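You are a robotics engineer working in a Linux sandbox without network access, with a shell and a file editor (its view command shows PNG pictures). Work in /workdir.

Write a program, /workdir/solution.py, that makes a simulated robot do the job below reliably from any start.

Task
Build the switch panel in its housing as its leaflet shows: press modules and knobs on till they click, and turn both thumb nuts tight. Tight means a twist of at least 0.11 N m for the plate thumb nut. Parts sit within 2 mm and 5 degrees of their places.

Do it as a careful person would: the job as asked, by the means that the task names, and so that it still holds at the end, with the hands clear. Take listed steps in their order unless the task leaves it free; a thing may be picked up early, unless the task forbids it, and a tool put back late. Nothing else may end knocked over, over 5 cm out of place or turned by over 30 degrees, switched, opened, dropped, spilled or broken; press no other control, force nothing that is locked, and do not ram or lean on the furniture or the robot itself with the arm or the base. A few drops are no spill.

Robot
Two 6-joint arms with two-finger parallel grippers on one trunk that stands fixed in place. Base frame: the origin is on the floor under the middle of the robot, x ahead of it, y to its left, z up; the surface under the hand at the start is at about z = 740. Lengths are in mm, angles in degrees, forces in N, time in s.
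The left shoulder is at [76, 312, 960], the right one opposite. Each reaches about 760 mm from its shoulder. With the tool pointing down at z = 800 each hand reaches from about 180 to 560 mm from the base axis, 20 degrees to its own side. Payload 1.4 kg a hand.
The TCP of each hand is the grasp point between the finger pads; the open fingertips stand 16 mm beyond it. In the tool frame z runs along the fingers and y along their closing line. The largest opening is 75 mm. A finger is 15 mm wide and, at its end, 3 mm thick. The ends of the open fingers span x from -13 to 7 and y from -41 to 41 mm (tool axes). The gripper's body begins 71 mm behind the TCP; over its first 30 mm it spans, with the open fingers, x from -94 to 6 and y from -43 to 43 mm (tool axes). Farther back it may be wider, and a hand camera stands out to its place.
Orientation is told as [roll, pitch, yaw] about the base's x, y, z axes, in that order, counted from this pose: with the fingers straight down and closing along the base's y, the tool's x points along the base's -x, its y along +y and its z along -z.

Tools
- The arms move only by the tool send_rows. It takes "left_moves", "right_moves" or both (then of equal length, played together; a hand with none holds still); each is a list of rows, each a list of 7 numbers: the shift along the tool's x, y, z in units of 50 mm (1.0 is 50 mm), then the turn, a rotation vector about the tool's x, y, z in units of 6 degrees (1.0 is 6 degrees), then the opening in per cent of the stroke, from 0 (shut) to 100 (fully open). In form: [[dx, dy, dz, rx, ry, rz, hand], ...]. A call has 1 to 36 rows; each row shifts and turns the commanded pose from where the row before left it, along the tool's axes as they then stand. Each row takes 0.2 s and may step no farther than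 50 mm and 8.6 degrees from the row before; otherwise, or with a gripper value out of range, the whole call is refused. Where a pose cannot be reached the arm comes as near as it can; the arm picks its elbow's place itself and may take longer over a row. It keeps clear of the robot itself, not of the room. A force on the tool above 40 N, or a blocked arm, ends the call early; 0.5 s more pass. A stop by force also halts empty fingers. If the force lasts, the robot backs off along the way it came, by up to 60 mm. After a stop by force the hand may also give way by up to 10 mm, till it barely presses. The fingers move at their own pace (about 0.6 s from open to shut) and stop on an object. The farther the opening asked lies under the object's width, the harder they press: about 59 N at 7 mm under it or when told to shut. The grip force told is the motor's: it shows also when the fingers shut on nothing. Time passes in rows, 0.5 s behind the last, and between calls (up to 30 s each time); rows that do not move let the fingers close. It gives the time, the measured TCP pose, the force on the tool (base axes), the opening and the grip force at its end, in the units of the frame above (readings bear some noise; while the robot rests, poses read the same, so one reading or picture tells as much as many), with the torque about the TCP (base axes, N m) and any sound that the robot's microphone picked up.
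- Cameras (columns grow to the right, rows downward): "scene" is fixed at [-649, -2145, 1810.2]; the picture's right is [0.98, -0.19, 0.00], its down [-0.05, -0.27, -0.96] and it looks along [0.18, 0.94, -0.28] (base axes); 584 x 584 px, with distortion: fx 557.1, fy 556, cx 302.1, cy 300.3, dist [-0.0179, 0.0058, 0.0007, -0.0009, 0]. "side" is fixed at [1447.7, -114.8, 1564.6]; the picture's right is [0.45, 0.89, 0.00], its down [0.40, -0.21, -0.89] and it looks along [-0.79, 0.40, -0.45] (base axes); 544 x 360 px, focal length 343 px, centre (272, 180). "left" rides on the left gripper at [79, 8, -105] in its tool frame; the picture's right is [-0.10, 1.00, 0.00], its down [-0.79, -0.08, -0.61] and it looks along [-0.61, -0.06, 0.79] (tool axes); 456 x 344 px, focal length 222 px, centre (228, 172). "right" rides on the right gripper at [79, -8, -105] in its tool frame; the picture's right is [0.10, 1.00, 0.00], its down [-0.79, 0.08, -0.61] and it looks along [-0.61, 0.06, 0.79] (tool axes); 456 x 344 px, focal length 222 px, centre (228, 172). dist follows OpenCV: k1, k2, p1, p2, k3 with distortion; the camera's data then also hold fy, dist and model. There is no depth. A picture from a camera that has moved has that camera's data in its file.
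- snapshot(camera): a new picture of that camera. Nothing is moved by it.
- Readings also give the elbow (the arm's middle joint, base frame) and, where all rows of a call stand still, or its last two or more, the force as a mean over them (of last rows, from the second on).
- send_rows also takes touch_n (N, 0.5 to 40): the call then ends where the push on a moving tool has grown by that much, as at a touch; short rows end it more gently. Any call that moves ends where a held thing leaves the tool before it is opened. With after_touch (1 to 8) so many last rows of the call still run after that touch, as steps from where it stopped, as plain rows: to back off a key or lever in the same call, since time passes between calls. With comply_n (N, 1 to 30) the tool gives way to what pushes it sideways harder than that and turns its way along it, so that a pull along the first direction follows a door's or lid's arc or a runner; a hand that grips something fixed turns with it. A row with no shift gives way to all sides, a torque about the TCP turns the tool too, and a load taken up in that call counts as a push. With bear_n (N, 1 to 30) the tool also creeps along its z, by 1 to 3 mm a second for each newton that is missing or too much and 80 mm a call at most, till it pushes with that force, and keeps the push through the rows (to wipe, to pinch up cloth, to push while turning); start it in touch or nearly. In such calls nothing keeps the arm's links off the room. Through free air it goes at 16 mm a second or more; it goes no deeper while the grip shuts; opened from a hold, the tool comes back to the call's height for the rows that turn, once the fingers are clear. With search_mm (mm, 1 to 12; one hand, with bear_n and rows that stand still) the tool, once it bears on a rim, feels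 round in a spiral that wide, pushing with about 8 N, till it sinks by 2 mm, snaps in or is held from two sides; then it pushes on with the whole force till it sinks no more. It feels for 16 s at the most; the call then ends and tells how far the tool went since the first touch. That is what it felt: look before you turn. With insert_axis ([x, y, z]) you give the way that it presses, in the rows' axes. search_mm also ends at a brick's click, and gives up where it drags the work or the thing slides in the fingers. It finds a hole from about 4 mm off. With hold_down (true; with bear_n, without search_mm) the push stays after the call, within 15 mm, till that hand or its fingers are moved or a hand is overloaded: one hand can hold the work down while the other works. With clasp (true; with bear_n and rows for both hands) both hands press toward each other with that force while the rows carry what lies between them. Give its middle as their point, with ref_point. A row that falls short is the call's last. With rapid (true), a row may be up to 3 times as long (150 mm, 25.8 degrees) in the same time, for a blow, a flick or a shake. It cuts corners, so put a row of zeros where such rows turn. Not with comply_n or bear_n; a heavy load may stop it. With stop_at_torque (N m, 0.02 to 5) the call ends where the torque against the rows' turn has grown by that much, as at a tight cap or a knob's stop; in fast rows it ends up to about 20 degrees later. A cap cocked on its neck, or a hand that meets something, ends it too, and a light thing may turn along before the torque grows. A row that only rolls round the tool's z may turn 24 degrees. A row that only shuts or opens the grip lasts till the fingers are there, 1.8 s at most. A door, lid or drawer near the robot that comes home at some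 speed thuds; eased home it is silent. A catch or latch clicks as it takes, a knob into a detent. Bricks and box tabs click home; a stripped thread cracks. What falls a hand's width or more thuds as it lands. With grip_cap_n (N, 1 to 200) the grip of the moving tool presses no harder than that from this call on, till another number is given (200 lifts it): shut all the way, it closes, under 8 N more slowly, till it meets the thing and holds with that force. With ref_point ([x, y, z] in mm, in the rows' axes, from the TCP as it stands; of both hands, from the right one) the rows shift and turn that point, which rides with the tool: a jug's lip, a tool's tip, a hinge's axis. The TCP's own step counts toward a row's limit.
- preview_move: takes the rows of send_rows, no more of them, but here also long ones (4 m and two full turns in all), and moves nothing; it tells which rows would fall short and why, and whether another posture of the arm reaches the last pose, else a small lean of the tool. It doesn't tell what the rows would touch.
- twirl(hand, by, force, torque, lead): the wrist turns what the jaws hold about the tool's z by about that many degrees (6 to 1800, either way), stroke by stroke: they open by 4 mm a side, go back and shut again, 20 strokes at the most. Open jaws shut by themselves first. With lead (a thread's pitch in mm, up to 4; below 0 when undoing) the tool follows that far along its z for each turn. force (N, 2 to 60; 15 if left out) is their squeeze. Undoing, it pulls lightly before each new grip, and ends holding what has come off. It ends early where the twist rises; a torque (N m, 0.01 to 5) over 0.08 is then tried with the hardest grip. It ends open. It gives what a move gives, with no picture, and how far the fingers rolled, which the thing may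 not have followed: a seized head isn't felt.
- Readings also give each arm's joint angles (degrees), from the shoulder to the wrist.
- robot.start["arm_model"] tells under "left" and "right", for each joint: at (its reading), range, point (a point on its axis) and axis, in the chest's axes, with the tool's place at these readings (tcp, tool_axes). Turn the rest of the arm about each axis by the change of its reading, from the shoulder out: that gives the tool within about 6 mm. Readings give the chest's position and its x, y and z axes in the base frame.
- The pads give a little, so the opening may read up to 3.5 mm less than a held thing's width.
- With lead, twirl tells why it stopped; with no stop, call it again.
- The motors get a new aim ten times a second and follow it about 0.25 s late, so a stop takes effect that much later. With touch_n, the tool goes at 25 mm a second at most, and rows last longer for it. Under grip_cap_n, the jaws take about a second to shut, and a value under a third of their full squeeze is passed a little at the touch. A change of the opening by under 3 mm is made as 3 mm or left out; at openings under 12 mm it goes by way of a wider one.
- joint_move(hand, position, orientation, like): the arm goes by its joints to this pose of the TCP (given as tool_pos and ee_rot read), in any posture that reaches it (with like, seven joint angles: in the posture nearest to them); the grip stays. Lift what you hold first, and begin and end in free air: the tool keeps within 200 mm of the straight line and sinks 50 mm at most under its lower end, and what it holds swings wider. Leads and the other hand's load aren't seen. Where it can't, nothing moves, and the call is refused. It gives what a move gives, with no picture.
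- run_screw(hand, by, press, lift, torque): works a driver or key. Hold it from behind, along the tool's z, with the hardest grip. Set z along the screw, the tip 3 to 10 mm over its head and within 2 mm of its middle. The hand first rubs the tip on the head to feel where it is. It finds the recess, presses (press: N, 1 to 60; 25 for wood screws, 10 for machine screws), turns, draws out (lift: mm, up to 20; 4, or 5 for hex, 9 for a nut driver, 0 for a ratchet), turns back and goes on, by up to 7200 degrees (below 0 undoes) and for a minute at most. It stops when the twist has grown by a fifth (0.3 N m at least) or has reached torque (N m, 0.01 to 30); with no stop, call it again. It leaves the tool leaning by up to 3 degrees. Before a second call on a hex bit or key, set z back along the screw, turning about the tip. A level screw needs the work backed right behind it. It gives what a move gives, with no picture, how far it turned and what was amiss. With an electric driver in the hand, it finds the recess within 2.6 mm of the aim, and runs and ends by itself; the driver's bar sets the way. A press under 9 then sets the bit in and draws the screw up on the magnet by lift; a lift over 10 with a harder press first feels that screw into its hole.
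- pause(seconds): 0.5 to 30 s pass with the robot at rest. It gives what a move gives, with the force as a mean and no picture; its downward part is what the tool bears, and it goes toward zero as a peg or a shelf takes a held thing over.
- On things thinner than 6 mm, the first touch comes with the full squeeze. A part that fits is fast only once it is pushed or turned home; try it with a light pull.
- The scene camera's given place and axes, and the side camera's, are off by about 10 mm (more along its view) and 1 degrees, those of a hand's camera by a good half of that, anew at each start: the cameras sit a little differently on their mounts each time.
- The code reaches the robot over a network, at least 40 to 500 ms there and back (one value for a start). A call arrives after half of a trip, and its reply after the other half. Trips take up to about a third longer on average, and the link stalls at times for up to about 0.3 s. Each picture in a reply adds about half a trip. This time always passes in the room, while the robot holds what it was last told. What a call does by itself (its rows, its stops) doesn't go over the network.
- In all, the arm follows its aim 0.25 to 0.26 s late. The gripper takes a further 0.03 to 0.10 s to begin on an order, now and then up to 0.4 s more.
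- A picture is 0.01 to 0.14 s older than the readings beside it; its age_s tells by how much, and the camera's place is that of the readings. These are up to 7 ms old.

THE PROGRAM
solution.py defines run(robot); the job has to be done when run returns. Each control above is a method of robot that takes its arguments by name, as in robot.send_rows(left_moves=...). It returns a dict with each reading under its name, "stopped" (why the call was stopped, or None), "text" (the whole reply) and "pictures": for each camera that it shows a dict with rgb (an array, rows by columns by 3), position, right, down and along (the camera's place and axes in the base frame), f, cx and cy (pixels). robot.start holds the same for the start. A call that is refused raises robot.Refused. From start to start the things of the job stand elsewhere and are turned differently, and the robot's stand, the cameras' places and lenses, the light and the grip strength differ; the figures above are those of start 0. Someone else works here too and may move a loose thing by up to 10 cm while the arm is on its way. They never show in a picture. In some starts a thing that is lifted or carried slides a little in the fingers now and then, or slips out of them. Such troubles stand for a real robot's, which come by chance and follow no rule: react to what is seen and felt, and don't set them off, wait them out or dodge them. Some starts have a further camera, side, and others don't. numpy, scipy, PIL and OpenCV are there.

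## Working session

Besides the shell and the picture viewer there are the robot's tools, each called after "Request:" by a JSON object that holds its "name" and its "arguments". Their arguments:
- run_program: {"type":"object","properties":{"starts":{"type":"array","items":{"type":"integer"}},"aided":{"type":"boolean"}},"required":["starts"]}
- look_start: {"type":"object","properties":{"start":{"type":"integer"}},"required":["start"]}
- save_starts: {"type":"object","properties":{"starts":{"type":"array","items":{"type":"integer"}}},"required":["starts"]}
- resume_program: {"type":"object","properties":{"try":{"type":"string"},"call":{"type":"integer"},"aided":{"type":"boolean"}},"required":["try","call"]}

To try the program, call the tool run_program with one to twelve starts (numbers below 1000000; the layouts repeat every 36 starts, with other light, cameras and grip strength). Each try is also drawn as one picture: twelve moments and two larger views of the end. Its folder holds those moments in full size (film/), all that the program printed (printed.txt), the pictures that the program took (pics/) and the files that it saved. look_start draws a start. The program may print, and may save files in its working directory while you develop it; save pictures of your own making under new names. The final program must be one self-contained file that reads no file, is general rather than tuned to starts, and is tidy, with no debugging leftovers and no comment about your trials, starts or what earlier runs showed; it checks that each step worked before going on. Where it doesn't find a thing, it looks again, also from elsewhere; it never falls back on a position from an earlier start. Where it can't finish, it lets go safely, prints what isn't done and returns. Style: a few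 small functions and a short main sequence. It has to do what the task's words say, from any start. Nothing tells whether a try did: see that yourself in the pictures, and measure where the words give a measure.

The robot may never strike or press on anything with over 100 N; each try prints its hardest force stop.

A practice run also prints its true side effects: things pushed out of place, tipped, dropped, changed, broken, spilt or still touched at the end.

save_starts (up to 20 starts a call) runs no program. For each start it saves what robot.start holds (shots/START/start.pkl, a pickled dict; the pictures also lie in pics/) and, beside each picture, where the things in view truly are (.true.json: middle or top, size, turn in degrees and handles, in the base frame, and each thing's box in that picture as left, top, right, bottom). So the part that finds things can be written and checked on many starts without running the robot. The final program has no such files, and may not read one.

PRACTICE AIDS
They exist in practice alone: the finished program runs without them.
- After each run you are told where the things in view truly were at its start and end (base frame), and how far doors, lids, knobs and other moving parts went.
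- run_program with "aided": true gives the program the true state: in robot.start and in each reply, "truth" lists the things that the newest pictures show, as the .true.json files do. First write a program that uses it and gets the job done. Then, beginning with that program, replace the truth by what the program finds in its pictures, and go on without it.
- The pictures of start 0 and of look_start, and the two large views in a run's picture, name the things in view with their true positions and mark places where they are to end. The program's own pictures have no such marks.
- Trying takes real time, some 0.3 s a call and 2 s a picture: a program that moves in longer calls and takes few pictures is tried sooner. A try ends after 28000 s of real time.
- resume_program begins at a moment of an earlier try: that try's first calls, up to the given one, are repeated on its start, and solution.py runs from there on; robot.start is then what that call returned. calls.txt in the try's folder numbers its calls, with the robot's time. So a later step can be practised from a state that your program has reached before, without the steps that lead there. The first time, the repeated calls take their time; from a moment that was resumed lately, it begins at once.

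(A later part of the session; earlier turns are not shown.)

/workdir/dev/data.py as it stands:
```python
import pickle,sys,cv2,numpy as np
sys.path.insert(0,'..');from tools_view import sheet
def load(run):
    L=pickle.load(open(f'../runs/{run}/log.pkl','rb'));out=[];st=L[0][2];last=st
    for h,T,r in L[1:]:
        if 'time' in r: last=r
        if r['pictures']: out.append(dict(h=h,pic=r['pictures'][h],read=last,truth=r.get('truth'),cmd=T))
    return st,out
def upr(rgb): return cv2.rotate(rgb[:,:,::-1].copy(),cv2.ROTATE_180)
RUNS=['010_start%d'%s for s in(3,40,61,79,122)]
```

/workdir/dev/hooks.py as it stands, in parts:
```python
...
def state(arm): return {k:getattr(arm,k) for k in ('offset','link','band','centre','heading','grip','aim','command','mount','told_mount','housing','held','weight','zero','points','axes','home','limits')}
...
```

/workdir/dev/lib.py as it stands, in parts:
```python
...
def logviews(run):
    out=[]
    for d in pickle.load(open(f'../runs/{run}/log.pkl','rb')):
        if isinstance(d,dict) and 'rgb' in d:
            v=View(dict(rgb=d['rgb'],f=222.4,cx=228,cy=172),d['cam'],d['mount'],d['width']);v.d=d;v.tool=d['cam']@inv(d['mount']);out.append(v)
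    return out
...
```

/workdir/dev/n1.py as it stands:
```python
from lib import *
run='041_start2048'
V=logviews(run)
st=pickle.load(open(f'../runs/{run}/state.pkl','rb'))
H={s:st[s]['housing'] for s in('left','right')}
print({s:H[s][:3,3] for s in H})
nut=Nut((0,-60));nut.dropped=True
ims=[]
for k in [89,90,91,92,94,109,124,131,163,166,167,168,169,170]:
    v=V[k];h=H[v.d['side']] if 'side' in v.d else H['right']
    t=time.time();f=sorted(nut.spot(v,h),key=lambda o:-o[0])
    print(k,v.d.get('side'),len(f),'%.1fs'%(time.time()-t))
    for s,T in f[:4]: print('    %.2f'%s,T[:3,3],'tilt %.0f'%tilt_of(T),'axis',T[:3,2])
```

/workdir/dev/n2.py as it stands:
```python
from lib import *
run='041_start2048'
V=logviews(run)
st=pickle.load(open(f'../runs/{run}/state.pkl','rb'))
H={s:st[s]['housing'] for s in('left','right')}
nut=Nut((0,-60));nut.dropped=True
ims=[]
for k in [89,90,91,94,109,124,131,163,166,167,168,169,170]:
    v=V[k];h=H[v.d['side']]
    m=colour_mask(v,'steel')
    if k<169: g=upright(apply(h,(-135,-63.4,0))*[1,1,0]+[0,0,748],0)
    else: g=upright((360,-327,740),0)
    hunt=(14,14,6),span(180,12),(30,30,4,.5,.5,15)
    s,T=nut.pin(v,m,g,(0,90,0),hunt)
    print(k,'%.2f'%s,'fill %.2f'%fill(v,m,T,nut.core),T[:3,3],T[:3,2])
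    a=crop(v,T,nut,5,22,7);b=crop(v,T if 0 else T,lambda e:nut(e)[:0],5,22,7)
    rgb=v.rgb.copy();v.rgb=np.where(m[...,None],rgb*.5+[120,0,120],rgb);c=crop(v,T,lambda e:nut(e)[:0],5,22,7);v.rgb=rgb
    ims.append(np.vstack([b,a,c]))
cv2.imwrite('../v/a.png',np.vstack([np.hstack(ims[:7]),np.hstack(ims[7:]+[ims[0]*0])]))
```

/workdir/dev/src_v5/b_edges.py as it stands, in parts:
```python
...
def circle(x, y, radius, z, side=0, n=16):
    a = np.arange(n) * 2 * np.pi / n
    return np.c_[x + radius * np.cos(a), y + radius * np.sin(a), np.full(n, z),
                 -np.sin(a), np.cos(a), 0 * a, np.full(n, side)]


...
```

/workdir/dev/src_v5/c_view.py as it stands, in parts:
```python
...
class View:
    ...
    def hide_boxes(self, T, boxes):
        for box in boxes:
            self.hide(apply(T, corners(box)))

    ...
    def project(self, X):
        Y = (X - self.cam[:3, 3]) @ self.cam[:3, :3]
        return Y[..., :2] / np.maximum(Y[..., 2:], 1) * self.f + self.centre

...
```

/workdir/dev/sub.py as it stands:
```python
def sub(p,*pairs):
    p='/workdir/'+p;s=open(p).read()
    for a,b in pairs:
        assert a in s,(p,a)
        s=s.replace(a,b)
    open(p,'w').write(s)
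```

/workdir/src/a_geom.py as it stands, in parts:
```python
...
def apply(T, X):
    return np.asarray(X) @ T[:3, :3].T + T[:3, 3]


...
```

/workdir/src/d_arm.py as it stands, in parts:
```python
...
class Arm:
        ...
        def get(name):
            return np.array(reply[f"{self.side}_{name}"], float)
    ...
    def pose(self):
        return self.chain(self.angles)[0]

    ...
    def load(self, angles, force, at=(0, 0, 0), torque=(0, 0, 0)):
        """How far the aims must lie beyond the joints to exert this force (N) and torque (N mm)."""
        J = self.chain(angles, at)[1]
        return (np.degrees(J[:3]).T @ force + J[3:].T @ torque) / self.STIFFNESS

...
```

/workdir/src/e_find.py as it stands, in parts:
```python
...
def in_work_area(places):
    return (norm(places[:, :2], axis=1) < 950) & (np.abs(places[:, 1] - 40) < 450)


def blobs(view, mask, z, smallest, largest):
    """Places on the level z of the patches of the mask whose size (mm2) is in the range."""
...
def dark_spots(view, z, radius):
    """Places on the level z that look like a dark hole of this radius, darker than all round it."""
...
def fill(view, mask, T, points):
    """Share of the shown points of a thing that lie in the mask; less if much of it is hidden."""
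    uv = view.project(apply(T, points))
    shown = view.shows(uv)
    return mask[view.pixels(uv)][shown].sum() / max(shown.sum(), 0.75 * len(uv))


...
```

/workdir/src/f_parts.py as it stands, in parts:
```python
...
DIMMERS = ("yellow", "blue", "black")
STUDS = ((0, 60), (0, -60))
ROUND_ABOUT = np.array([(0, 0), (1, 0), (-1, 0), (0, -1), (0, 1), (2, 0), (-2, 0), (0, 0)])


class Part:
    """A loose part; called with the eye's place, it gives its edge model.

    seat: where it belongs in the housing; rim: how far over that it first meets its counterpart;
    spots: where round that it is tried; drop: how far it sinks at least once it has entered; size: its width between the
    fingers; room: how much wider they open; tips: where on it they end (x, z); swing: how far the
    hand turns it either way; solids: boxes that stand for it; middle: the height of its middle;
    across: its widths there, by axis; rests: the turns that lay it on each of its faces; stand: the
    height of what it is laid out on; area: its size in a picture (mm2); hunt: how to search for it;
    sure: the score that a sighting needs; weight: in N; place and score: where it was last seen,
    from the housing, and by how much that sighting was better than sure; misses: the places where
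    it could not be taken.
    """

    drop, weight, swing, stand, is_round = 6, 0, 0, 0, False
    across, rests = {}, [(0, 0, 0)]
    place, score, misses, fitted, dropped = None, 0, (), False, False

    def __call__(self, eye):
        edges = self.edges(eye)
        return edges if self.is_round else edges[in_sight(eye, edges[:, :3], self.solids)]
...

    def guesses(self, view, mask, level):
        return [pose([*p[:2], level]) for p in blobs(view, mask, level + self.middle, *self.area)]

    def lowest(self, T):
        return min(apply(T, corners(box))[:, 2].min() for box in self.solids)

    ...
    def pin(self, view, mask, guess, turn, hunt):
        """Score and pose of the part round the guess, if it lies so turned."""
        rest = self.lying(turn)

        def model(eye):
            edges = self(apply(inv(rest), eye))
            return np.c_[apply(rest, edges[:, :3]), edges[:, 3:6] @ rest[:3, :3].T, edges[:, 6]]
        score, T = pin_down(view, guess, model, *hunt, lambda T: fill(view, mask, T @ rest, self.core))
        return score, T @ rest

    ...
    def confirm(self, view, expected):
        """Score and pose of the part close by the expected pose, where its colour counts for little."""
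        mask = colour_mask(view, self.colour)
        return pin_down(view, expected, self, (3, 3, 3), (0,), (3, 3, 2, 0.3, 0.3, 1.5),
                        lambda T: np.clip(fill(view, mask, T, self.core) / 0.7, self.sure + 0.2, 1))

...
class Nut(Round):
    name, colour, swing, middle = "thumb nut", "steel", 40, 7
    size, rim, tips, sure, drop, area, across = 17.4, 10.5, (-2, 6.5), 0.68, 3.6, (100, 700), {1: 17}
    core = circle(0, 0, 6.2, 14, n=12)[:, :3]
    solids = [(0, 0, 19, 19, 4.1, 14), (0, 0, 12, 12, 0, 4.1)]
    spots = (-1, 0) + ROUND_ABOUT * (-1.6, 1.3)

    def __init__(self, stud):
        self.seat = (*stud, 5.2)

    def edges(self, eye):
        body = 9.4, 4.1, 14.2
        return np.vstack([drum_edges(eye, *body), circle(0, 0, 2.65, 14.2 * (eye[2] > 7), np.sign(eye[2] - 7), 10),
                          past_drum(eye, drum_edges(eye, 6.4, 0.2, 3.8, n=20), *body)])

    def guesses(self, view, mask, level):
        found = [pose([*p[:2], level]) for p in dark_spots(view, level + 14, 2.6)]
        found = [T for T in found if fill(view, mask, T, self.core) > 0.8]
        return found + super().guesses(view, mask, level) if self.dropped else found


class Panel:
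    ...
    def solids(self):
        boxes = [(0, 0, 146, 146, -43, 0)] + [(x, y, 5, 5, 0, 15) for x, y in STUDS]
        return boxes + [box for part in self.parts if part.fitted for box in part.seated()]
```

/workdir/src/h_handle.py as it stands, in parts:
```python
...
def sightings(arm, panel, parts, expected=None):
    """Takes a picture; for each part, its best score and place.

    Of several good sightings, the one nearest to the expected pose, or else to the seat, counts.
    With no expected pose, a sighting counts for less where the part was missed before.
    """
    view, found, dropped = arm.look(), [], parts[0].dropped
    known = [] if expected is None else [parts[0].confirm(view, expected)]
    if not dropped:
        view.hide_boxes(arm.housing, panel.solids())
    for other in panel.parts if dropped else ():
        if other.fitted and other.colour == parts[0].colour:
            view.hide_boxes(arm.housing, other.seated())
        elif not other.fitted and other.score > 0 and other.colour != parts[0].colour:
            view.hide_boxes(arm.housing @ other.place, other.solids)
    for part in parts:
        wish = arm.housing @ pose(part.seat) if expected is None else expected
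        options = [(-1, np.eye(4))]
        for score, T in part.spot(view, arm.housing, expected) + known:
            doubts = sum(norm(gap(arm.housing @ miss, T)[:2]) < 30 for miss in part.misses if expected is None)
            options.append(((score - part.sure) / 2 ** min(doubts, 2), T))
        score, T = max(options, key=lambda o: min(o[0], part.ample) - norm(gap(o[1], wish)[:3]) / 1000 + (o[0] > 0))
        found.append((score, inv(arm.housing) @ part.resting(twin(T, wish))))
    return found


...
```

```bash
cd /workdir/dev; python - <<'E'
import json,glob,numpy as np
mx={}
for f in glob.glob('../shots/*/pics/*.true.json'):
    for t in json.load(open(f))['things']:
        p=t.get('centre')
        if p is None: continue
        r=min(np.hypot(p[0]-76,p[1]-s*312) for s in(1,-1))
        mx.setdefault(t['name'],[]).append((r,*p))
for n,v in mx.items():
    v=np.array(v);print(n,len(v),'r',v[:,0].min().round(),v[:,0].max().round(),'x',v[:,1].min(),v[:,1].max(),'y',v[:,2].min(),v[:,2].max())
E
cat ../src/d_arm.py
```

```text
brass cover plate 144 r 529.0 591.0 x 590.0 640.0 y -185.0 -135.0
black dimmer module 140 r 447.0 659.0 x 500.0 714.0 y 132.0 315.0
white switch module 144 r 260.0 501.0 x 332.0 576.0 y 175.0 378.0
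blue dimmer module 144 r 344.0 477.0 x 362.0 548.0 y 56.0 243.0
red switch module 144 r 385.0 621.0 x 461.0 695.0 y 177.0 391.0
yellow dimmer module 144 r 411.0 593.0 x 437.0 659.0 y 108.0 231.0
green switch module 144 r 306.0 528.0 x 341.0 584.0 y 116.0 317.0
plate thumb nut 288 r 417.0 509.0 x 414.0 484.0 y -73.0 44.0
black dimmer knob 144 r 394.0 487.0 x 422.0 477.0 y -124.0 -33.0
blue dimmer knob 144 r 370.0 446.0 x 420.0 475.0 y -175.0 -77.0
yellow dimmer knob 144 r 353.0 426.0 x 418.0 475.0 y -230.0 -129.0
copper lock lever 64 r 378.0 424.0 x 415.0 465.0 y -530.0 -480.0
black lock lever 52 r 428.0 475.0 x 470.0 520.0 y -530.0 -480.0
water pipe leaflet 88 r 516.0 586.0 x 420.0 470.0 y 696.0 746.0
brass lock lever 52 r 479.0 527.0 x 525.0 575.0 y -530.0 -480.0
dead bolt 20 r 543.0 592.0 x 600.0 650.0 y -506.0 -456.0
# ---------------------------------------------------------------- arms

class Arm:
    """One arm, steered in joint space so that friction and softness can be allowed for."""

    JOINTS = [0, 1, 3, 4, 5, 6]
    STIFFNESS = np.array([80, 80, 80, 10, 10, 10]) * 1000 * np.pi / 180    # N mm a degree
    PLAY = np.array([0.17, 0, 0, 0, 0.1, 0.08])
    SCATTER = np.array([0.12, 0.2, 0.45, 0.22, 0.14, 0.08])

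    def __init__(self, robot, side):
        start = robot.start
        model, chest = start["arm_model"][side], pose(start["chest position"], np.transpose(start["chest axes"]))
        self.robot, self.side = robot, side
        self.zero, self.limits = np.array(model["at"])[self.JOINTS], np.array(model["range"])[self.JOINTS]
        self.limits[0] = (-63, 120) if side == "left" else (-120, 63)    # farther in, the trunk is in the way
        self.points = apply(chest, model["point"])[self.JOINTS]
        self.axes = (model["axis"] @ chest[:3, :3].T)[self.JOINTS]
        self.axes /= norm(self.axes, axis=1)[:, None]
        self.home = chest @ pose(model["tcp"], Rotation.from_matrix(np.transpose(model["tool_axes"])).as_matrix())
        self.offset, self.link = np.zeros(6), self.zero.copy()
        self.band, self.centre = np.array([0.33, 1.3, 0.6, 0.7, 0.65, 0.6]), np.zeros(6)
        self.heading, self.grip, self.heard = np.zeros(6), 100.0, set()
        self.housing, self.held, self.weight, self.bumps = None, None, 0, 0
        self.read(start)
        self.aim, self.command = self.q.copy(), self.read_pose
        self.told_mount = self.mount = inv(self.read_pose) @ self.camera_pose(start["pictures"][side])

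    @staticmethod
    def camera_pose(picture):
        return pose(picture["position"], np.transpose([picture["right"], picture["down"], picture["along"]]))

    def chain(self, q, at=(0, 0, 0)):
        """Tool pose at the joint angles q, and the Jacobian of its point `at` (per degree)."""
        M, axes, points = np.eye(4), [], []
        for axis, point, R in zip(self.axes, self.points, rot(self.axes * (q - self.zero)[:, None])):
            axes.append(M[:3, :3] @ axis)
            points.append(apply(M, point))
            M = M @ pose(point - R @ point, R)
        T = M @ self.home
        return T, np.vstack([np.radians(np.cross(axes, apply(T, at) - points)).T, np.transpose(axes)])

    def solve(self, T, q, elbow=0):
        """Joint angles near q, the elbow bent that much at least, for the tool pose T, and their miss."""
        weight = np.array([1, 1, 1, 3, 3, 3])
        for _ in range(40):
            F, J = self.chain(q)
            e, J = gap(T, F) * weight, J * weight[:, None]
            if norm(e) < 0.02:
                break
            step = np.linalg.solve(J.T @ J + 0.01 * np.eye(6), J.T @ e)
            q = np.clip(q + step * min(1, 15 / np.abs(step).max()), *self.limits.T)
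            q[2] = max(q[2], elbow)
        return q, norm(e)

    def reaches(self, T, elbow=28):
        q, short = self.solve(T, self.zero, elbow)
        return short < 0.1 and (np.abs((q - self.offset)[:, None] - self.limits) > 5).all()

    def read(self, reply):
        def get(name):
            return np.array(reply[f"{self.side}_{name}"], float)
        R = Rotation.from_euler("xyz", get("ee_rot"), degrees=True).as_matrix() @ DOWN
        self.read_pose = pose(get("tool_pos"), R)
        self.width, self.force, self.moment = float(get("grip_width")), get("wrist_force"), get("moment")
        self.reply = reply
        self.heard.update(re.findall(r"\w+", " ".join(re.findall(r"heard: (.*)", reply["text"]))))
        self.place(self.read_pose, get("joint angles")[self.JOINTS])

    def place(self, read_pose, near):
        self.q = self.solve(read_pose, near)[0]
        self.link = np.clip(self.link, self.q - self.PLAY, self.q + self.PLAY)

    @property
    def angles(self):
        return self.link + self.offset

    @property
    def pose(self):
        return self.chain(self.angles)[0]

    def look(self):
        picture = self.robot.snapshot(camera=self.side)["pictures"][self.side]
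        self.place(self.camera_pose(picture) @ inv(self.told_mount), self.q)
        return View(picture, self.pose @ self.mount, self.mount, self.width)

    def send(self, aims, rest=2, step=16, **options):
        """Plays a list of joint aims as rows no longer than step."""
        rows, aims = [], list(aims)
        while aims:
            T = self.chain(aims[0])[0]
            D = inv(self.command) @ T
            row = np.r_[D[:3, 3] / 50, rotvec(D[:3, :3]) / 6]
            if norm(row[:3]) > step / 50 or norm(row[3:]) > 1.38:
                aims.insert(0, (self.aim + aims[0]) / 2)
            else:
                rows.append([*map(float, row), self.grip])
                self.aim, self.command = aims.pop(0), T
        rows += [[0.0] * 6 + [self.grip]] * rest
        for k in range(0, len(rows), 36):
            self.read(self.robot.send_rows(**{f"{self.side}_moves": rows[k:k + 36]}, **options))
            if self.reply["stopped"]:
                self.aim, self.command = self.q.copy(), self.read_pose
                if self.held is not None and "left the tool" in self.reply["stopped"]:
                    raise Slipped
                self.bumps += "force" in self.reply["stopped"]
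                if self.bumps > 4:
                    self.bumps = 0
                    raise Failed(f"the {self.side} hand keeps meeting something")
                return False
            if "out of reach" in self.reply["text"]:
                self.anchor()
                return False
        return True

    def anchor(self):
        """Rows add up, so a stop leaves their sum unsure: this makes it exact again, in free air."""
        angles = Rotation.from_matrix(self.command[:3, :3] @ DOWN).as_euler("xyz", degrees=True)
        try:
            self.read(self.robot.joint_move(hand=self.side, position=self.command[:3, 3].tolist(),
                                            orientation=angles.tolist(), like=self.reply[f"{self.side}_joint angles"]))
        except self.robot.Refused:
            self.aim, self.command = self.q.copy(), self.read_pose

    def aim_for(self, angles, heading):
        """The aim that brings the joints to these true angles when they come this way."""
        lag = (self.centre + heading * self.band) * self.burden(angles) + heading * self.PLAY
        return angles - self.offset + lag + self.load(angles, (0, 0, self.weight))

    def burden(self, angles):
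        """The factor on each joint's friction: the shoulder's grows with the reach."""
        reach = norm(self.chain(angles)[0][:2, 3] - self.points[0, :2])
        return np.array([1, (reach + 130) / 630, 1, 1, 1, 1])

    def learn(self, stuck=0):
        """Updates the friction band of the joints that were just driven."""
        lag = (self.aim - self.q - self.load(self.q, (0, 0, self.weight))) / self.burden(self.q)
        miss = lag - self.centre - self.heading * (self.band - 0.25 * stuck)
        miss = np.clip(miss, -0.8, 0.8) * (np.abs(self.heading) > 0.9)
        self.centre = np.clip(self.centre + 0.22 * miss, -2, 2)
        self.band = np.clip(self.band + 0.18 * miss * self.heading, 0.1, 2)

    def move(self, *goals, step=35, turn=6, rest=4, push=None):
        """Moves the tool along straight lines through the goals; in touch, with a push (N) downward."""
        aims, A, q = [], self.pose, self.angles
        if norm(gap(goals[0], A)[3:]) > 100:
            goals = (hand_at((A[:3, 3] + goals[0][:3, 3]) / 2, 0, 10), *goals)
        for B in goals:
            d = gap(B, A)
            n = int(max(norm(d[:3]) / step, norm(d[3:]) / turn)) + 1
            for k in range(1, n + 1):
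                new = self.solve(moved(A, d[:3] * k / n, d[3:] * k / n), q, 22)[0]
                self.heading = np.clip(self.heading + (new - q) / 0.15, -1, 1)
                aims.append(self.aim_for(new, self.heading) + self.load(new, (0, 0, -(push or 0))))
                q = new
            A = B
        done = self.send(aims, rest, min(step + 20, 47))
        if done and push is None and rest > 1:
            self.learn()
        return done

    def jaws(self, width, **options):
        """Sets the opening (mm) and waits for the fingers."""
        self.grip = float(np.clip(width / 0.75, 0, 100))
        self.send([], 5, **options)

    def load(self, angles, force, at=(0, 0, 0), torque=(0, 0, 0)):
        """How far the aims must lie beyond the joints to exert this force (N) and torque (N mm)."""
        J = self.chain(angles, at)[1]
        return (np.degrees(J[:3]).T @ force + J[3:].T @ torque) / self.STIFFNESS

    def error(self, goal, at, landing):
        """How far the tool's point `at` is from the goal, and its Jacobian.

        For a landing, the errors are those left once the shoulder alone has made up the height.
        """
        T, J = self.chain(self.angles, at)
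        shear = np.eye(6)
        if landing:
            shear[[0, 1, 3, 4, 5], 2] = -J[[0, 1, 3, 4, 5], 1] / J[2, 1]
        return shear @ gap(goal @ pose(at), T @ pose(at)), shear @ J

    def nudge(self, e, J):
        """One correction of the error, by the few joints that promise to leave the least of it."""
        options = []
        for used in grid(*[(False, True)] * 6)[1:]:
            step = np.zeros(6)
            step[used] = np.linalg.lstsq(J[:, used], e, rcond=None)[0]
            left = e - J @ step
            cost = left @ left + 0.4 * np.sum((J * self.SCATTER * used) ** 2)
            options.append((cost + 100 * (np.abs(left).max() > 0.85), step))
        step = min(options, key=lambda o: o[0])[1]
        self.heading = np.where(step != 0, np.sign(step), 0.5 * np.sign(self.heading))
        before = self.q
        done = self.send([self.aim_for(self.angles + step, self.heading)], 3)
        if done:
            self.learn(np.abs(self.q - before) < 0.25 * np.abs(step))
        return done

    def settle(self, goal, tolerance=(1, 1, 2, 1.5, 2, 1.5), at=(0, 0, 0), height=0, tries=12):
        """Corrects until the tool's point `at` is at the goal, or that high over a landing on it."""
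        for _ in range(tries):
            e, J = self.error(goal, at, height > 0)
            e[2] += height
            if (np.abs(e) < tolerance).all() or not self.nudge(e / tolerance, J / np.c_[list(tolerance)]):
                return

    def land(self, goal, at, depth):
        """Lowers the tool's point by the shoulder alone, aiming this deep. Returns the aim."""
        e, J = self.error(goal, at, True)
        q, self.heading = self.angles, np.array([0.0, 1, 0, 0, 0, 0])
        q[1] += (e[2] - depth) / J[2, 1]
        self.send([self.aim_for(q, self.heading)], 2)
        return self.aim
```

```bash
cd /workdir/dev; cp -r ../src src_v6; python - <<'E'
from sub import sub
sub('src/e_find.py',('''    return (norm(places[:, :2], axis=1) < 950) & (np.abs(places[:, 1] - 40) < 450)''',
'''    reach = norm(places[:, None, :2] - [(76, 312), (76, -312)], axis=2).min(1)    # from the nearer shoulder
    return (reach < 730) & (np.abs(places[:, 1] - 40) < 450)'''))
sub('src/f_parts.py',
('''    def lowest(self, T):''','''    def tint(self, view, mask, T):
        """How much of the part shows its colour."""
        return fill(view, mask, T, self.core)

    def lowest(self, T):'''),
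("lambda T: fill(view, mask, T @ rest, self.core))","lambda T: self.tint(view, mask, T @ rest))"),
("np.clip(fill(view, mask, T, self.core) / 0.7,","np.clip(self.tint(view, mask, T) / 0.7,"),
("0.68, 3.6, (100, 700), {1: 17}","0.68, 3.6, (50, 700), {1: 17}"),
("    core = circle(0, 0, 6.2, 14, n=12)[:, :3]\n",
'''    core = np.vstack([circle(0, 0, r, z, n=12) for r, z in ((6.2, 14), (7.8, 4.1))]
                     + [circle(0, 0, 9.4, z, n=24) for z in (6, 9, 12)])[:, :3]
'''),
('''    def guesses(self, view, mask, level):
        found = [pose([*p[:2], level]) for p in dark_spots(view, level + 14, 2.6)]
        found = [T for T in found if fill(view, mask, T, self.core) > 0.8]
        return found + super().guesses(view, mask, level) if self.dropped else found
''','''    def tint(self, view, mask, T):
        """Bright steel mirrors what lies round it; only what faces up looks grey."""
        return fill(view, mask, T, self.core[np.argsort(-apply(T, self.core)[:, 2])[:12]])

    def guesses(self, view, mask, level):
        found = [pose([*p[:2], level]) for p in dark_spots(view, level + 14, 2.6)]
        found = [T for T in found if self.tint(view, mask, T) > 0.8]
        return found + [pose([*p[:2], level]) for p in blobs(view, mask, level + 15, *self.area) if self.dropped]
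'''))
E
sed -i 's/fill(v,m,T,nut.core)/nut.tint(v,m,T)/' n2.py; python n2.py; python n1.py
```

```text
89 0.67 fill 1.00 [428.99 -45.76 756.08] [0.34 0.94 0.  ]
90 0.82 fill 1.00 [436.89 -23.93 754.01] [-0.28 -0.96  0.  ]
91 0.56 fill 1.00 [424.78 -30.4  756.  ] [ 0.93 -0.37 -0.  ]
94 0.26 fill 0.50 [419.71 -40.26 755.41] [ 0.75 -0.66  0.  ]
109 0.89 fill 1.00 [435.23 -26.28 758.11] [-0.53 -0.85 -0.  ]
124 0.91 fill 1.00 [435.23 -25.66 756.95] [-0.52 -0.86 -0.  ]
131 0.53 fill 1.00 [412.69 -29.82 753.63] [ 0.5  -0.87 -0.  ]
163 0.80 fill 1.00 [421.79 -31.38 756.26] [-0.5  -0.87  0.  ]
166 0.89 fill 1.00 [433.61 -28.   759.87] [-0.5  -0.86 -0.  ]
167 0.81 fill 1.00 [432.93 -25.89 759.07] [-0.47 -0.88 -0.  ]
168 0.87 fill 1.00 [432.9  -25.18 757.75] [-0.48 -0.88 -0.  ]
169 0.74 fill 1.00 [ 371.69 -328.98  748.68] [-0.99  0.16  0.  ]
170 0.54 fill 1.00 [ 366.27 -324.82  749.48] [-0.46  0.89 -0.  ]
{'left': array([557.42,  30.47, 783.95]), 'right': array([568.25,  33.05, 783.4 ])}
89 right 69 7.4s
    0.90 [431.49 -57.38 747.34] tilt 0 axis [-0. -0.  1.]
    0.88 [431.46 -57.42 747.44] tilt 0 axis [-0. -0.  1.]
    0.88 [433.14 -56.57 744.36] tilt 0 axis [-0. -0.  1.]
    0.88 [433.27 -56.51 744.15] tilt 0 axis [-0. -0.  1.]
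90 right 54 5.5s
    0.90 [434.34 -53.32 745.11] tilt 0 axis [ 0. -0.  1.]
    0.88 [432.94 -54.71 748.86] tilt 0 axis [ 0. -0.  1.]
    0.88 [434.4  -53.28 744.99] tilt 0 axis [ 0. -0.  1.]
    0.87 [432.88 -54.77 749.  ] tilt 0 axis [ 0. -0.  1.]
91 right 66 7.3s
    0.93 [433.78 -55.09 743.57] tilt 0 axis [0. 0. 1.]
    0.93 [433.84 -55.14 743.47] tilt 0 axis [0. 0. 1.]
    0.90 [431.59 -54.44 747.11] tilt 0 axis [0. 0. 1.]
    0.90 [431.59 -54.44 747.12] tilt 0 axis [0. 0. 1.]
92 right 39 3.6s
    0.48 [653.51 115.98 748.18] tilt 90 axis [0.33 0.94 0.  ]
    0.47 [594.85  58.34 790.38] tilt 101 axis [ 0.5   0.85 -0.19]
    0.47 [644.4  106.76 754.32] tilt 90 axis [ 0.22  0.98 -0.  ]
    0.41 [629.17  96.27 762.41] tilt 180 axis [ 0. -0. -1.]
94 right 21 2.2s
    0.94 [426.99 -56.41 748.66] tilt 0 axis [-0.  0.  1.]
    0.93 [427.04 -56.39 748.61] tilt 0 axis [-0.  0.  1.]
    0.48 [421.79 -33.32 756.38] tilt 90 axis [ 0.37 -0.93 -0.  ]
    0.44 [426.41 -31.21 748.48] tilt 90 axis [ 0.36 -0.93 -0.  ]
109 right 27 4.1s
    0.88 [435.23 -26.34 758.15] tilt 90 axis [-0.53 -0.85 -0.  ]
    0.88 [436.12 -25.71 757.16] tilt 90 axis [-0.53 -0.85 -0.  ]
    0.57 [656.41  94.12 763.94] tilt 90 axis [0.85 0.52 0.  ]
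    0.56 [555.64  30.47 799.27] tilt 84 axis [-0.88 -0.46  0.11]
124 right 42 3.9s
    0.91 [435.25 -25.68 756.96] tilt 90 axis [-0.52 -0.85 -0.  ]
    0.88 [436.52 -24.23 753.66] tilt 90 axis [-0.52 -0.86  0.  ]
    0.70 [688.09  44.87 756.7 ] tilt 90 axis [-0.71 -0.7   0.  ]
    0.54 [657.59  98.74 750.74] tilt 90 axis [-0.96 -0.28  0.  ]
131 left 66 6.1s
    0.82 [559.61  89.2  783.28] tilt 3 axis [-0.04  0.03  1.  ]
    0.68 [589.4   79.46 753.24] tilt 0 axis [-0.  0.  1.]
    0.66 [416.7  -37.22 745.35] tilt 0 axis [-0.  0.  1.]
    0.59 [421.58 -45.34 753.89] tilt 90 axis [-0.49  0.87  0.  ]
163 left 51 4.5s
    0.85 [563.18  87.83 781.49] tilt 2 axis [-0.03  0.03  1.  ]
    0.82 [601.65  88.52 752.78] tilt 0 axis [-0.  0.  1.]
    0.81 [421.84 -31.4  756.17] tilt 90 axis [-0.5  -0.87  0.  ]
    0.69 [613.63  88.79 743.55] tilt 0 axis [0. 0. 1.]
166 right 36 7.0s
    0.89 [433.58 -28.01 759.9 ] tilt 90 axis [-0.5  -0.87 -0.  ]
    0.86 [434.11 -27.06 758.52] tilt 90 axis [-0.5  -0.86 -0.  ]
    0.81 [569.43  96.24 786.43] tilt 1 axis [-0.01 -0.02  1.  ]
    0.73 [645.54 199.72 744.83] tilt 90 axis [-0.3  -0.96 -0.  ]
167 right 45 12.3s
    0.81 [432.94 -25.86 759.03] tilt 90 axis [-0.47 -0.88  0.  ]
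    0.81 [433.23 -25.34 758.33] tilt 90 axis [-0.47 -0.88  0.  ]
    0.62 [541.8  -53.62 762.36] tilt 90 axis [-0.97 -0.24  0.  ]
    0.55 [541.48 -50.55 764.09] tilt 180 axis [-0.  0. -1.]
168 right 42 16.0s
    0.88 [433.04 -24.98 757.5 ] tilt 90 axis [-0.48 -0.88 -0.  ]
    0.87 [432.9  -25.17 757.75] tilt 90 axis [-0.48 -0.88 -0.  ]
    0.56 [539.14 -54.28 759.19] tilt 90 axis [-0.99  0.11  0.  ]
    0.55 [538.98 -49.14 762.33] tilt 180 axis [ 0.  0. -1.]
169 right 6 4.5s
    0.73 [ 369.11 -327.99  750.23] tilt 90 axis [-0.99  0.11 -0.  ]
    0.70 [ 369.93 -328.07  749.74] tilt 90 axis [-0.99  0.11 -0.  ]
    0.35 [ 359.89 -326.82  758.91] tilt 180 axis [-0.  0. -1.]
    0.33 [ 360.26 -326.86  758.65] tilt 180 axis [-0.  0. -1.]
170 right 30 4.4s
    0.73 [557.8  -52.81 749.28] tilt 90 axis [-1.    0.08  0.  ]
    0.73 [552.07 -54.25 754.41] tilt 90 axis [-1.    0.06  0.  ]
    0.61 [ 365.04 -329.39  746.13] tilt 90 axis [-0.07  1.    0.  ]
    0.57 [543.07 -54.67 763.02] tilt 180 axis [-0.  0. -1.]
```

View /workdir/v/a.png

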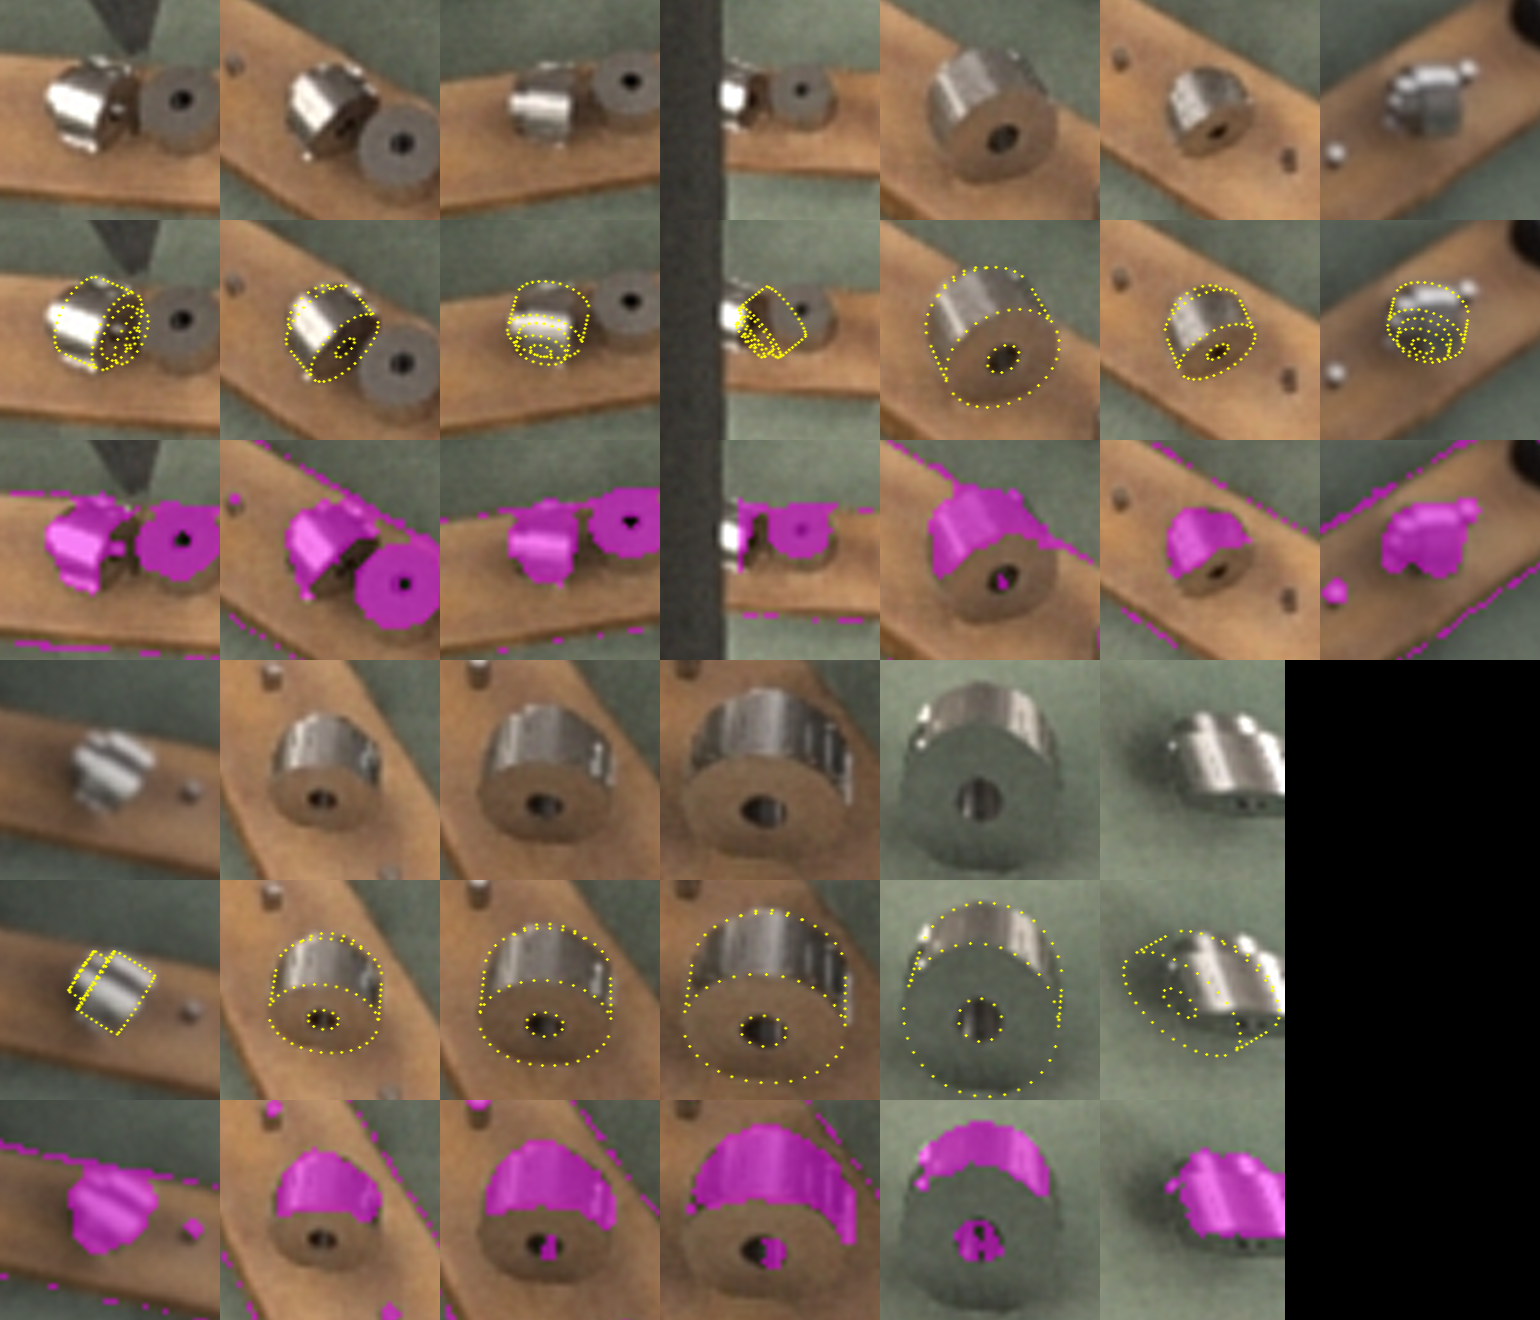

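```bash
cd /workdir/dev; cat > n3.py <<'E'
from lib import *
run='041_start2048'
V=logviews(run)
st=pickle.load(open(f'../runs/{run}/state.pkl','rb'))
H={s:st[s]['housing'] for s in('left','right')}
ims=[]
for k in [109,168,170,131,166,124]:
    v=V[k];h=H[v.d['side']]
    xs,ys=np.meshgrid(np.linspace(150,-150,600),np.linspace(150,-150,600),indexing='ij')
    X=apply(h,np.c_[xs.ravel(),ys.ravel(),np.full(xs.size,-41)])
    uv=np.float32(v.project(X)).reshape(600,600,2)
    im=cv2.remap(np.uint8(v.rgb[:,:,::-1]),uv,None,cv2.INTER_CUBIC)
    for t in range(-150,151,25):
        c=int((150-t)*2);im[c:c+1,::4]=(0,255,255);im[::4,c:c+1]=(0,255,255)
    ims.append(im)
cv2.imwrite('../v/a.png',np.vstack([np.hstack(ims[:3]),np.hstack(ims[3:])]))
E
python n3.py
```

```text
(no output)
```

View /workdir/v/a.png

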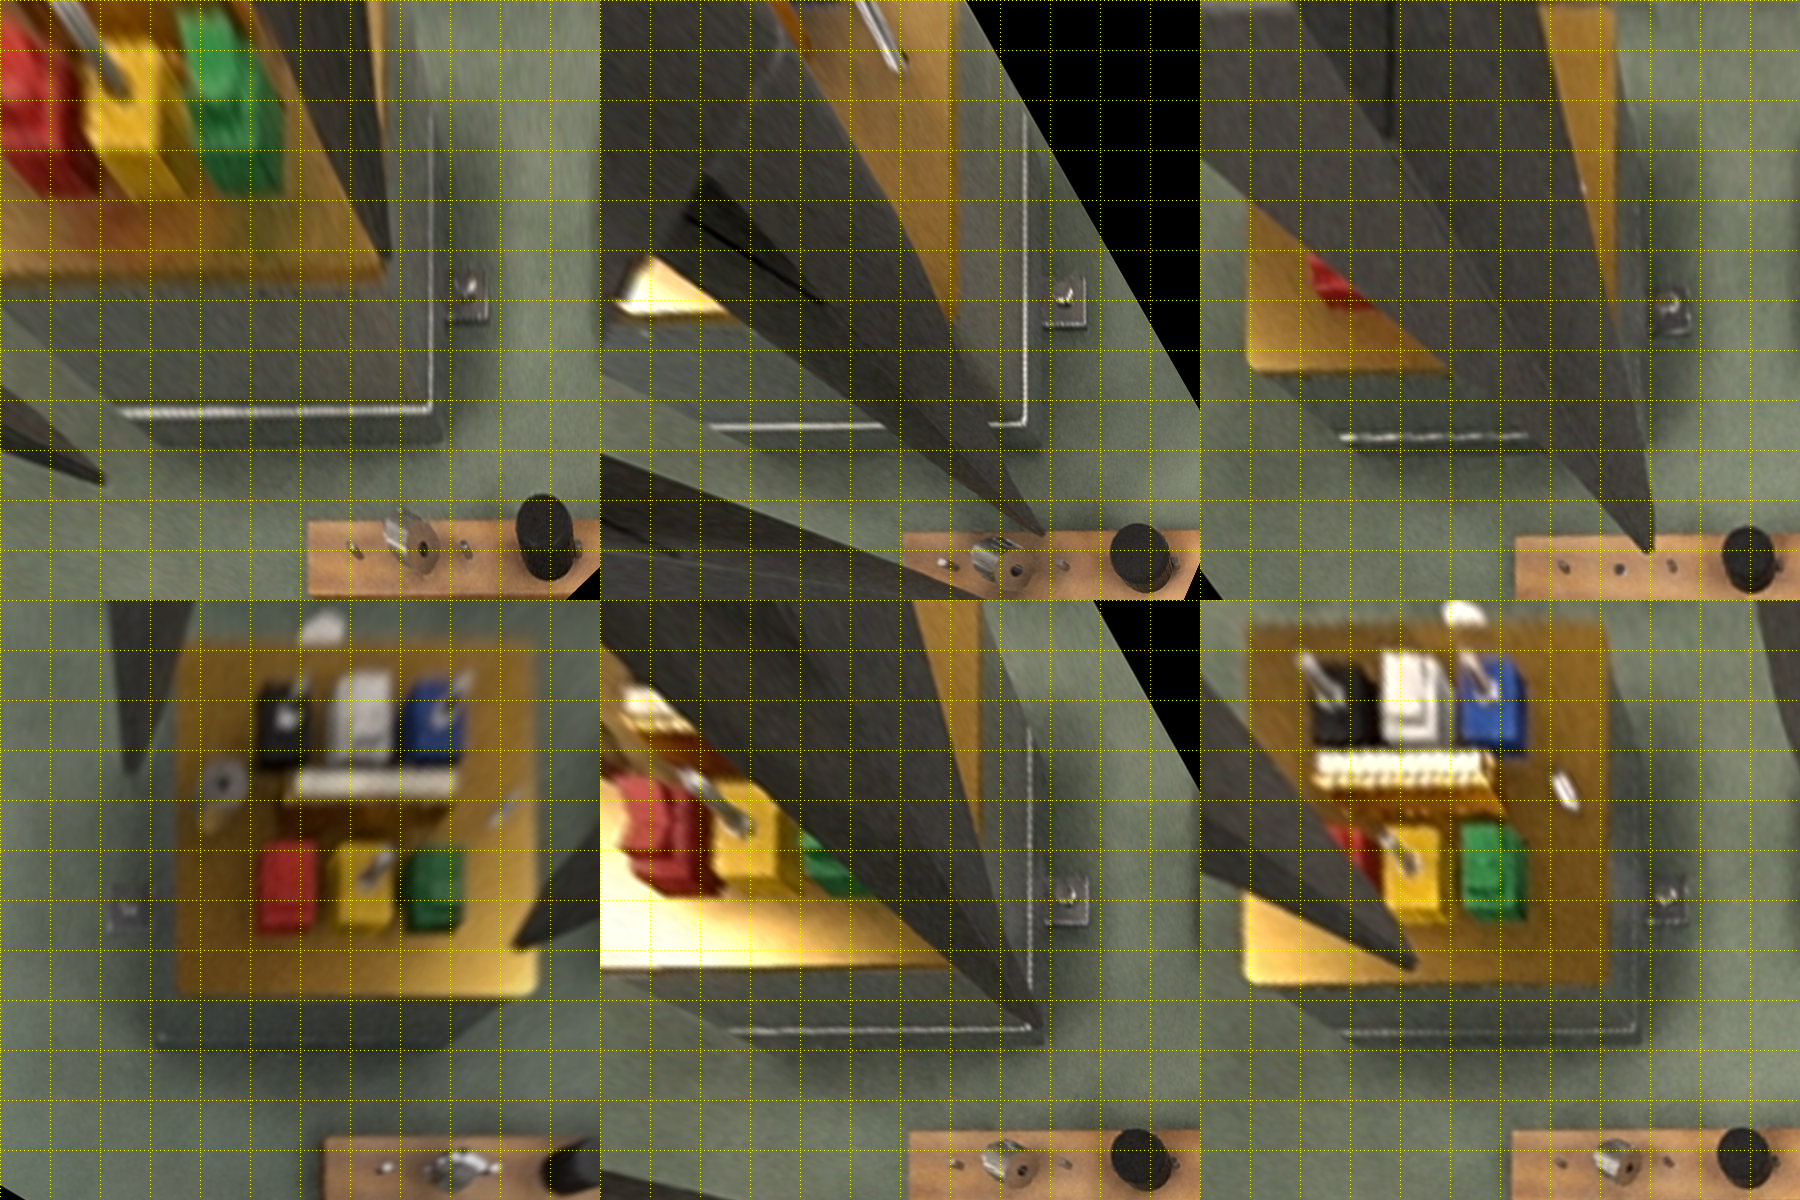

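```bash
cd /workdir/dev; python - <<'E'
from sub import sub
sub('src/f_parts.py',
('STUDS = ((0, 60), (0, -60))\n','STUDS = ((0, 60), (0, -60))\nLUGS = [(0, y, 26, 24, -43, -38) for y in (84, -84)]\n'),
("boxes = [(0, 0, 146, 146, -43, 0)] + [(x, y, 5, 5, 0, 15) for x, y in STUDS]","boxes = [(0, 0, 146, 146, -43, 0)] + LUGS + [(x, y, 5, 5, 0, 15) for x, y in STUDS]"),
('''    seat: where it belongs in the housing; rim: how far over that it first meets its counterpart;
    spots: where round that it is tried; drop: how far it sinks at least once it has entered; size: its width between the
    fingers; room: how much wider they open; tips: where on it they end (x, z); swing: how far the
    hand turns it either way; solids: boxes that stand for it; middle: the height of its middle;
    across: its widths there, by axis; rests: the turns that lay it on each of its faces; stand: the
    height of what it is laid out on; area: its size in a picture (mm2); hunt: how to search for it;
    sure: the score that a sighting needs; weight: in N; place and score: where it was last seen,
    from the housing, and by how much that sighting was better than sure; misses: the places where
    it could not be taken.
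''','''    Fitting: seat is where it belongs in the housing, rim how far over that it first meets its
    counterpart, spots where round that it is tried, drop how far it sinks at least once it has entered.
    Holding: size is its width between the fingers, room how much wider they open, tips where on it
    they end (x, z), swing how far the hand turns it either way; weight is in N.
    Shape: solids are boxes that stand for it, middle is the height of its middle, across its widths
    there by axis, rests the turns that lay it on each of its faces, stand the height it is laid out at.
    Seeing: core are points that show its colour, area is its size in a picture (mm2), hunt how to
    search for it, sure the score that a sighting needs.
    State: place is where it was last seen, from the housing, score by how much that sighting was
    better than sure, misses the places where it could not be taken.
'''))
sub('src/h_handle.py',
('''    if not dropped:
        view.hide_boxes(arm.housing, panel.solids())
''','''    view.hide_boxes(arm.housing, LUGS if dropped else panel.solids())
'''))
E
cat resume.py; python resume.py 041_start2048 m2.py 8
```

```text
"""usage: resume.py run experiment.py [n fitted] -> solution.py with that run's saved state; prints the call to resume at"""
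import sys,base64,glob,pickle
run,exp=sys.argv[1:3];n=sys.argv[3] if len(sys.argv)>3 else ''
raw=open(f'/workdir/runs/{run}/state{n}.pkl','rb').read();blob=base64.b64encode(raw).decode()
src=''.join(open(f).read() for f in sorted(glob.glob('/workdir/src/[a-y]_*.py')))+open('/workdir/dev/hooks.py').read()
src+=f'''
import base64
STATE=pickle.loads(base64.b64decode("{blob}"))
def restore(robot):
    arms=[]
    for side in ('left','right'):
        a=Arm.__new__(Arm);a.weight=a.bumps=0;a.__dict__.update(STATE[side]);a.robot,a.side,a.heard=robot,side,set();a.read(robot.start);arms.append(a)
    panel=Panel()
    for p in panel.parts[:STATE.get('fitted',6)]: p.fitted=True
    for p,(place,score) in zip(panel.parts,STATE.get('places',[])): p.place,p.score=place,score
    return arms+[panel]
'''
open('/workdir/solution.py','w').write(src+open(exp).read())
t=pickle.loads(raw).get('time',1e9)
print([l for l in open(f'/workdir/runs/{run}/calls.txt') if 'send_rows' in l and float(l.split()[1])<t+.4][-1])
745 1491.3 s send_rows
```

Request:
{"name": "resume_program", "arguments": {"try": "041_start2048", "call": 745}}

```text
start 2048: the program ran to its end; ended at 2493 s after 464 calls; force stops 0; side effects: none; picture: runs/042_start2048/film.png
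truly, at the start (base frame, mm): brass cover plate middle [590.0, -185.0, 760.0], turned -90.0 degrees; black dimmer module middle [673.0, 203.0, 764.0], turned -57.0 degrees; white switch module middle [340.0, 180.0, 760.0], turned -123.0 degrees; blue dimmer module middle [433.0, 147.0, 764.0], turned -92.0 degrees; red switch module middle [461.0, 298.0, 760.0], turned -118.0 degrees; yellow dimmer module middle [562.0, 186.0, 764.0], turned -54.0 degrees; green switch module middle [564.0, 273.0, 760.0], turned -110.0 degrees; plate thumb nut middle [430.0, -20.0, 755.0], turned -97.0 degrees; plate thumb nut middle [425.0, -58.0, 755.0], turned -90.0 degrees; black dimmer knob middle [424.0, -96.0, 756.0], turned -86.0 degrees; blue dimmer knob middle [425.0, -162.0, 756.0], turned -90.0 degrees; yellow dimmer knob middle [425.0, -214.0, 756.0], turned -90.0 degrees; water pipe leaflet middle [420.0, 696.0, 873.0], turned 180.0 degrees
truly, at the end (base frame, mm): brass cover plate middle [561.0, 29.0, 792.0], turned -90.0 degrees; black dimmer module middle [594.0, 61.0, 783.0], turned -90.0 degrees; white switch module middle [594.0, 30.0, 779.0], turned -90.0 degrees; blue dimmer module middle [594.0, -1.0, 783.0], turned -90.0 degrees; red switch module middle [526.0, 61.0, 779.0], turned -90.0 degrees; yellow dimmer module middle [526.0, 30.0, 783.0], turned -90.0 degrees; green switch module middle [526.0, -1.0, 779.0], turned -90.0 degrees; plate thumb nut middle [560.0, -30.0, 794.0], turned -149.0 degrees; plate thumb nut middle [560.0, 90.0, 794.0], turned -86.0 degrees; black dimmer knob middle [594.0, 61.0, 806.0], turned -57.0 degrees; blue dimmer knob middle [594.0, -1.0, 806.0], turned -67.0 degrees; yellow dimmer knob middle [526.0, 30.0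, 806.0], turned -68.0 degrees; copper lock lever middle [415.0, -530.0, 757.0], turned -90.0 degrees; black lock lever middle [470.0, -530.0, 757.0], turned -90.0 degrees; brass lock lever middle [525.0, -530.0, 757.0], turned -90.0 degrees; dead bolt middle [600.0, -506.0, 748.0], turned -90.0 degrees
```

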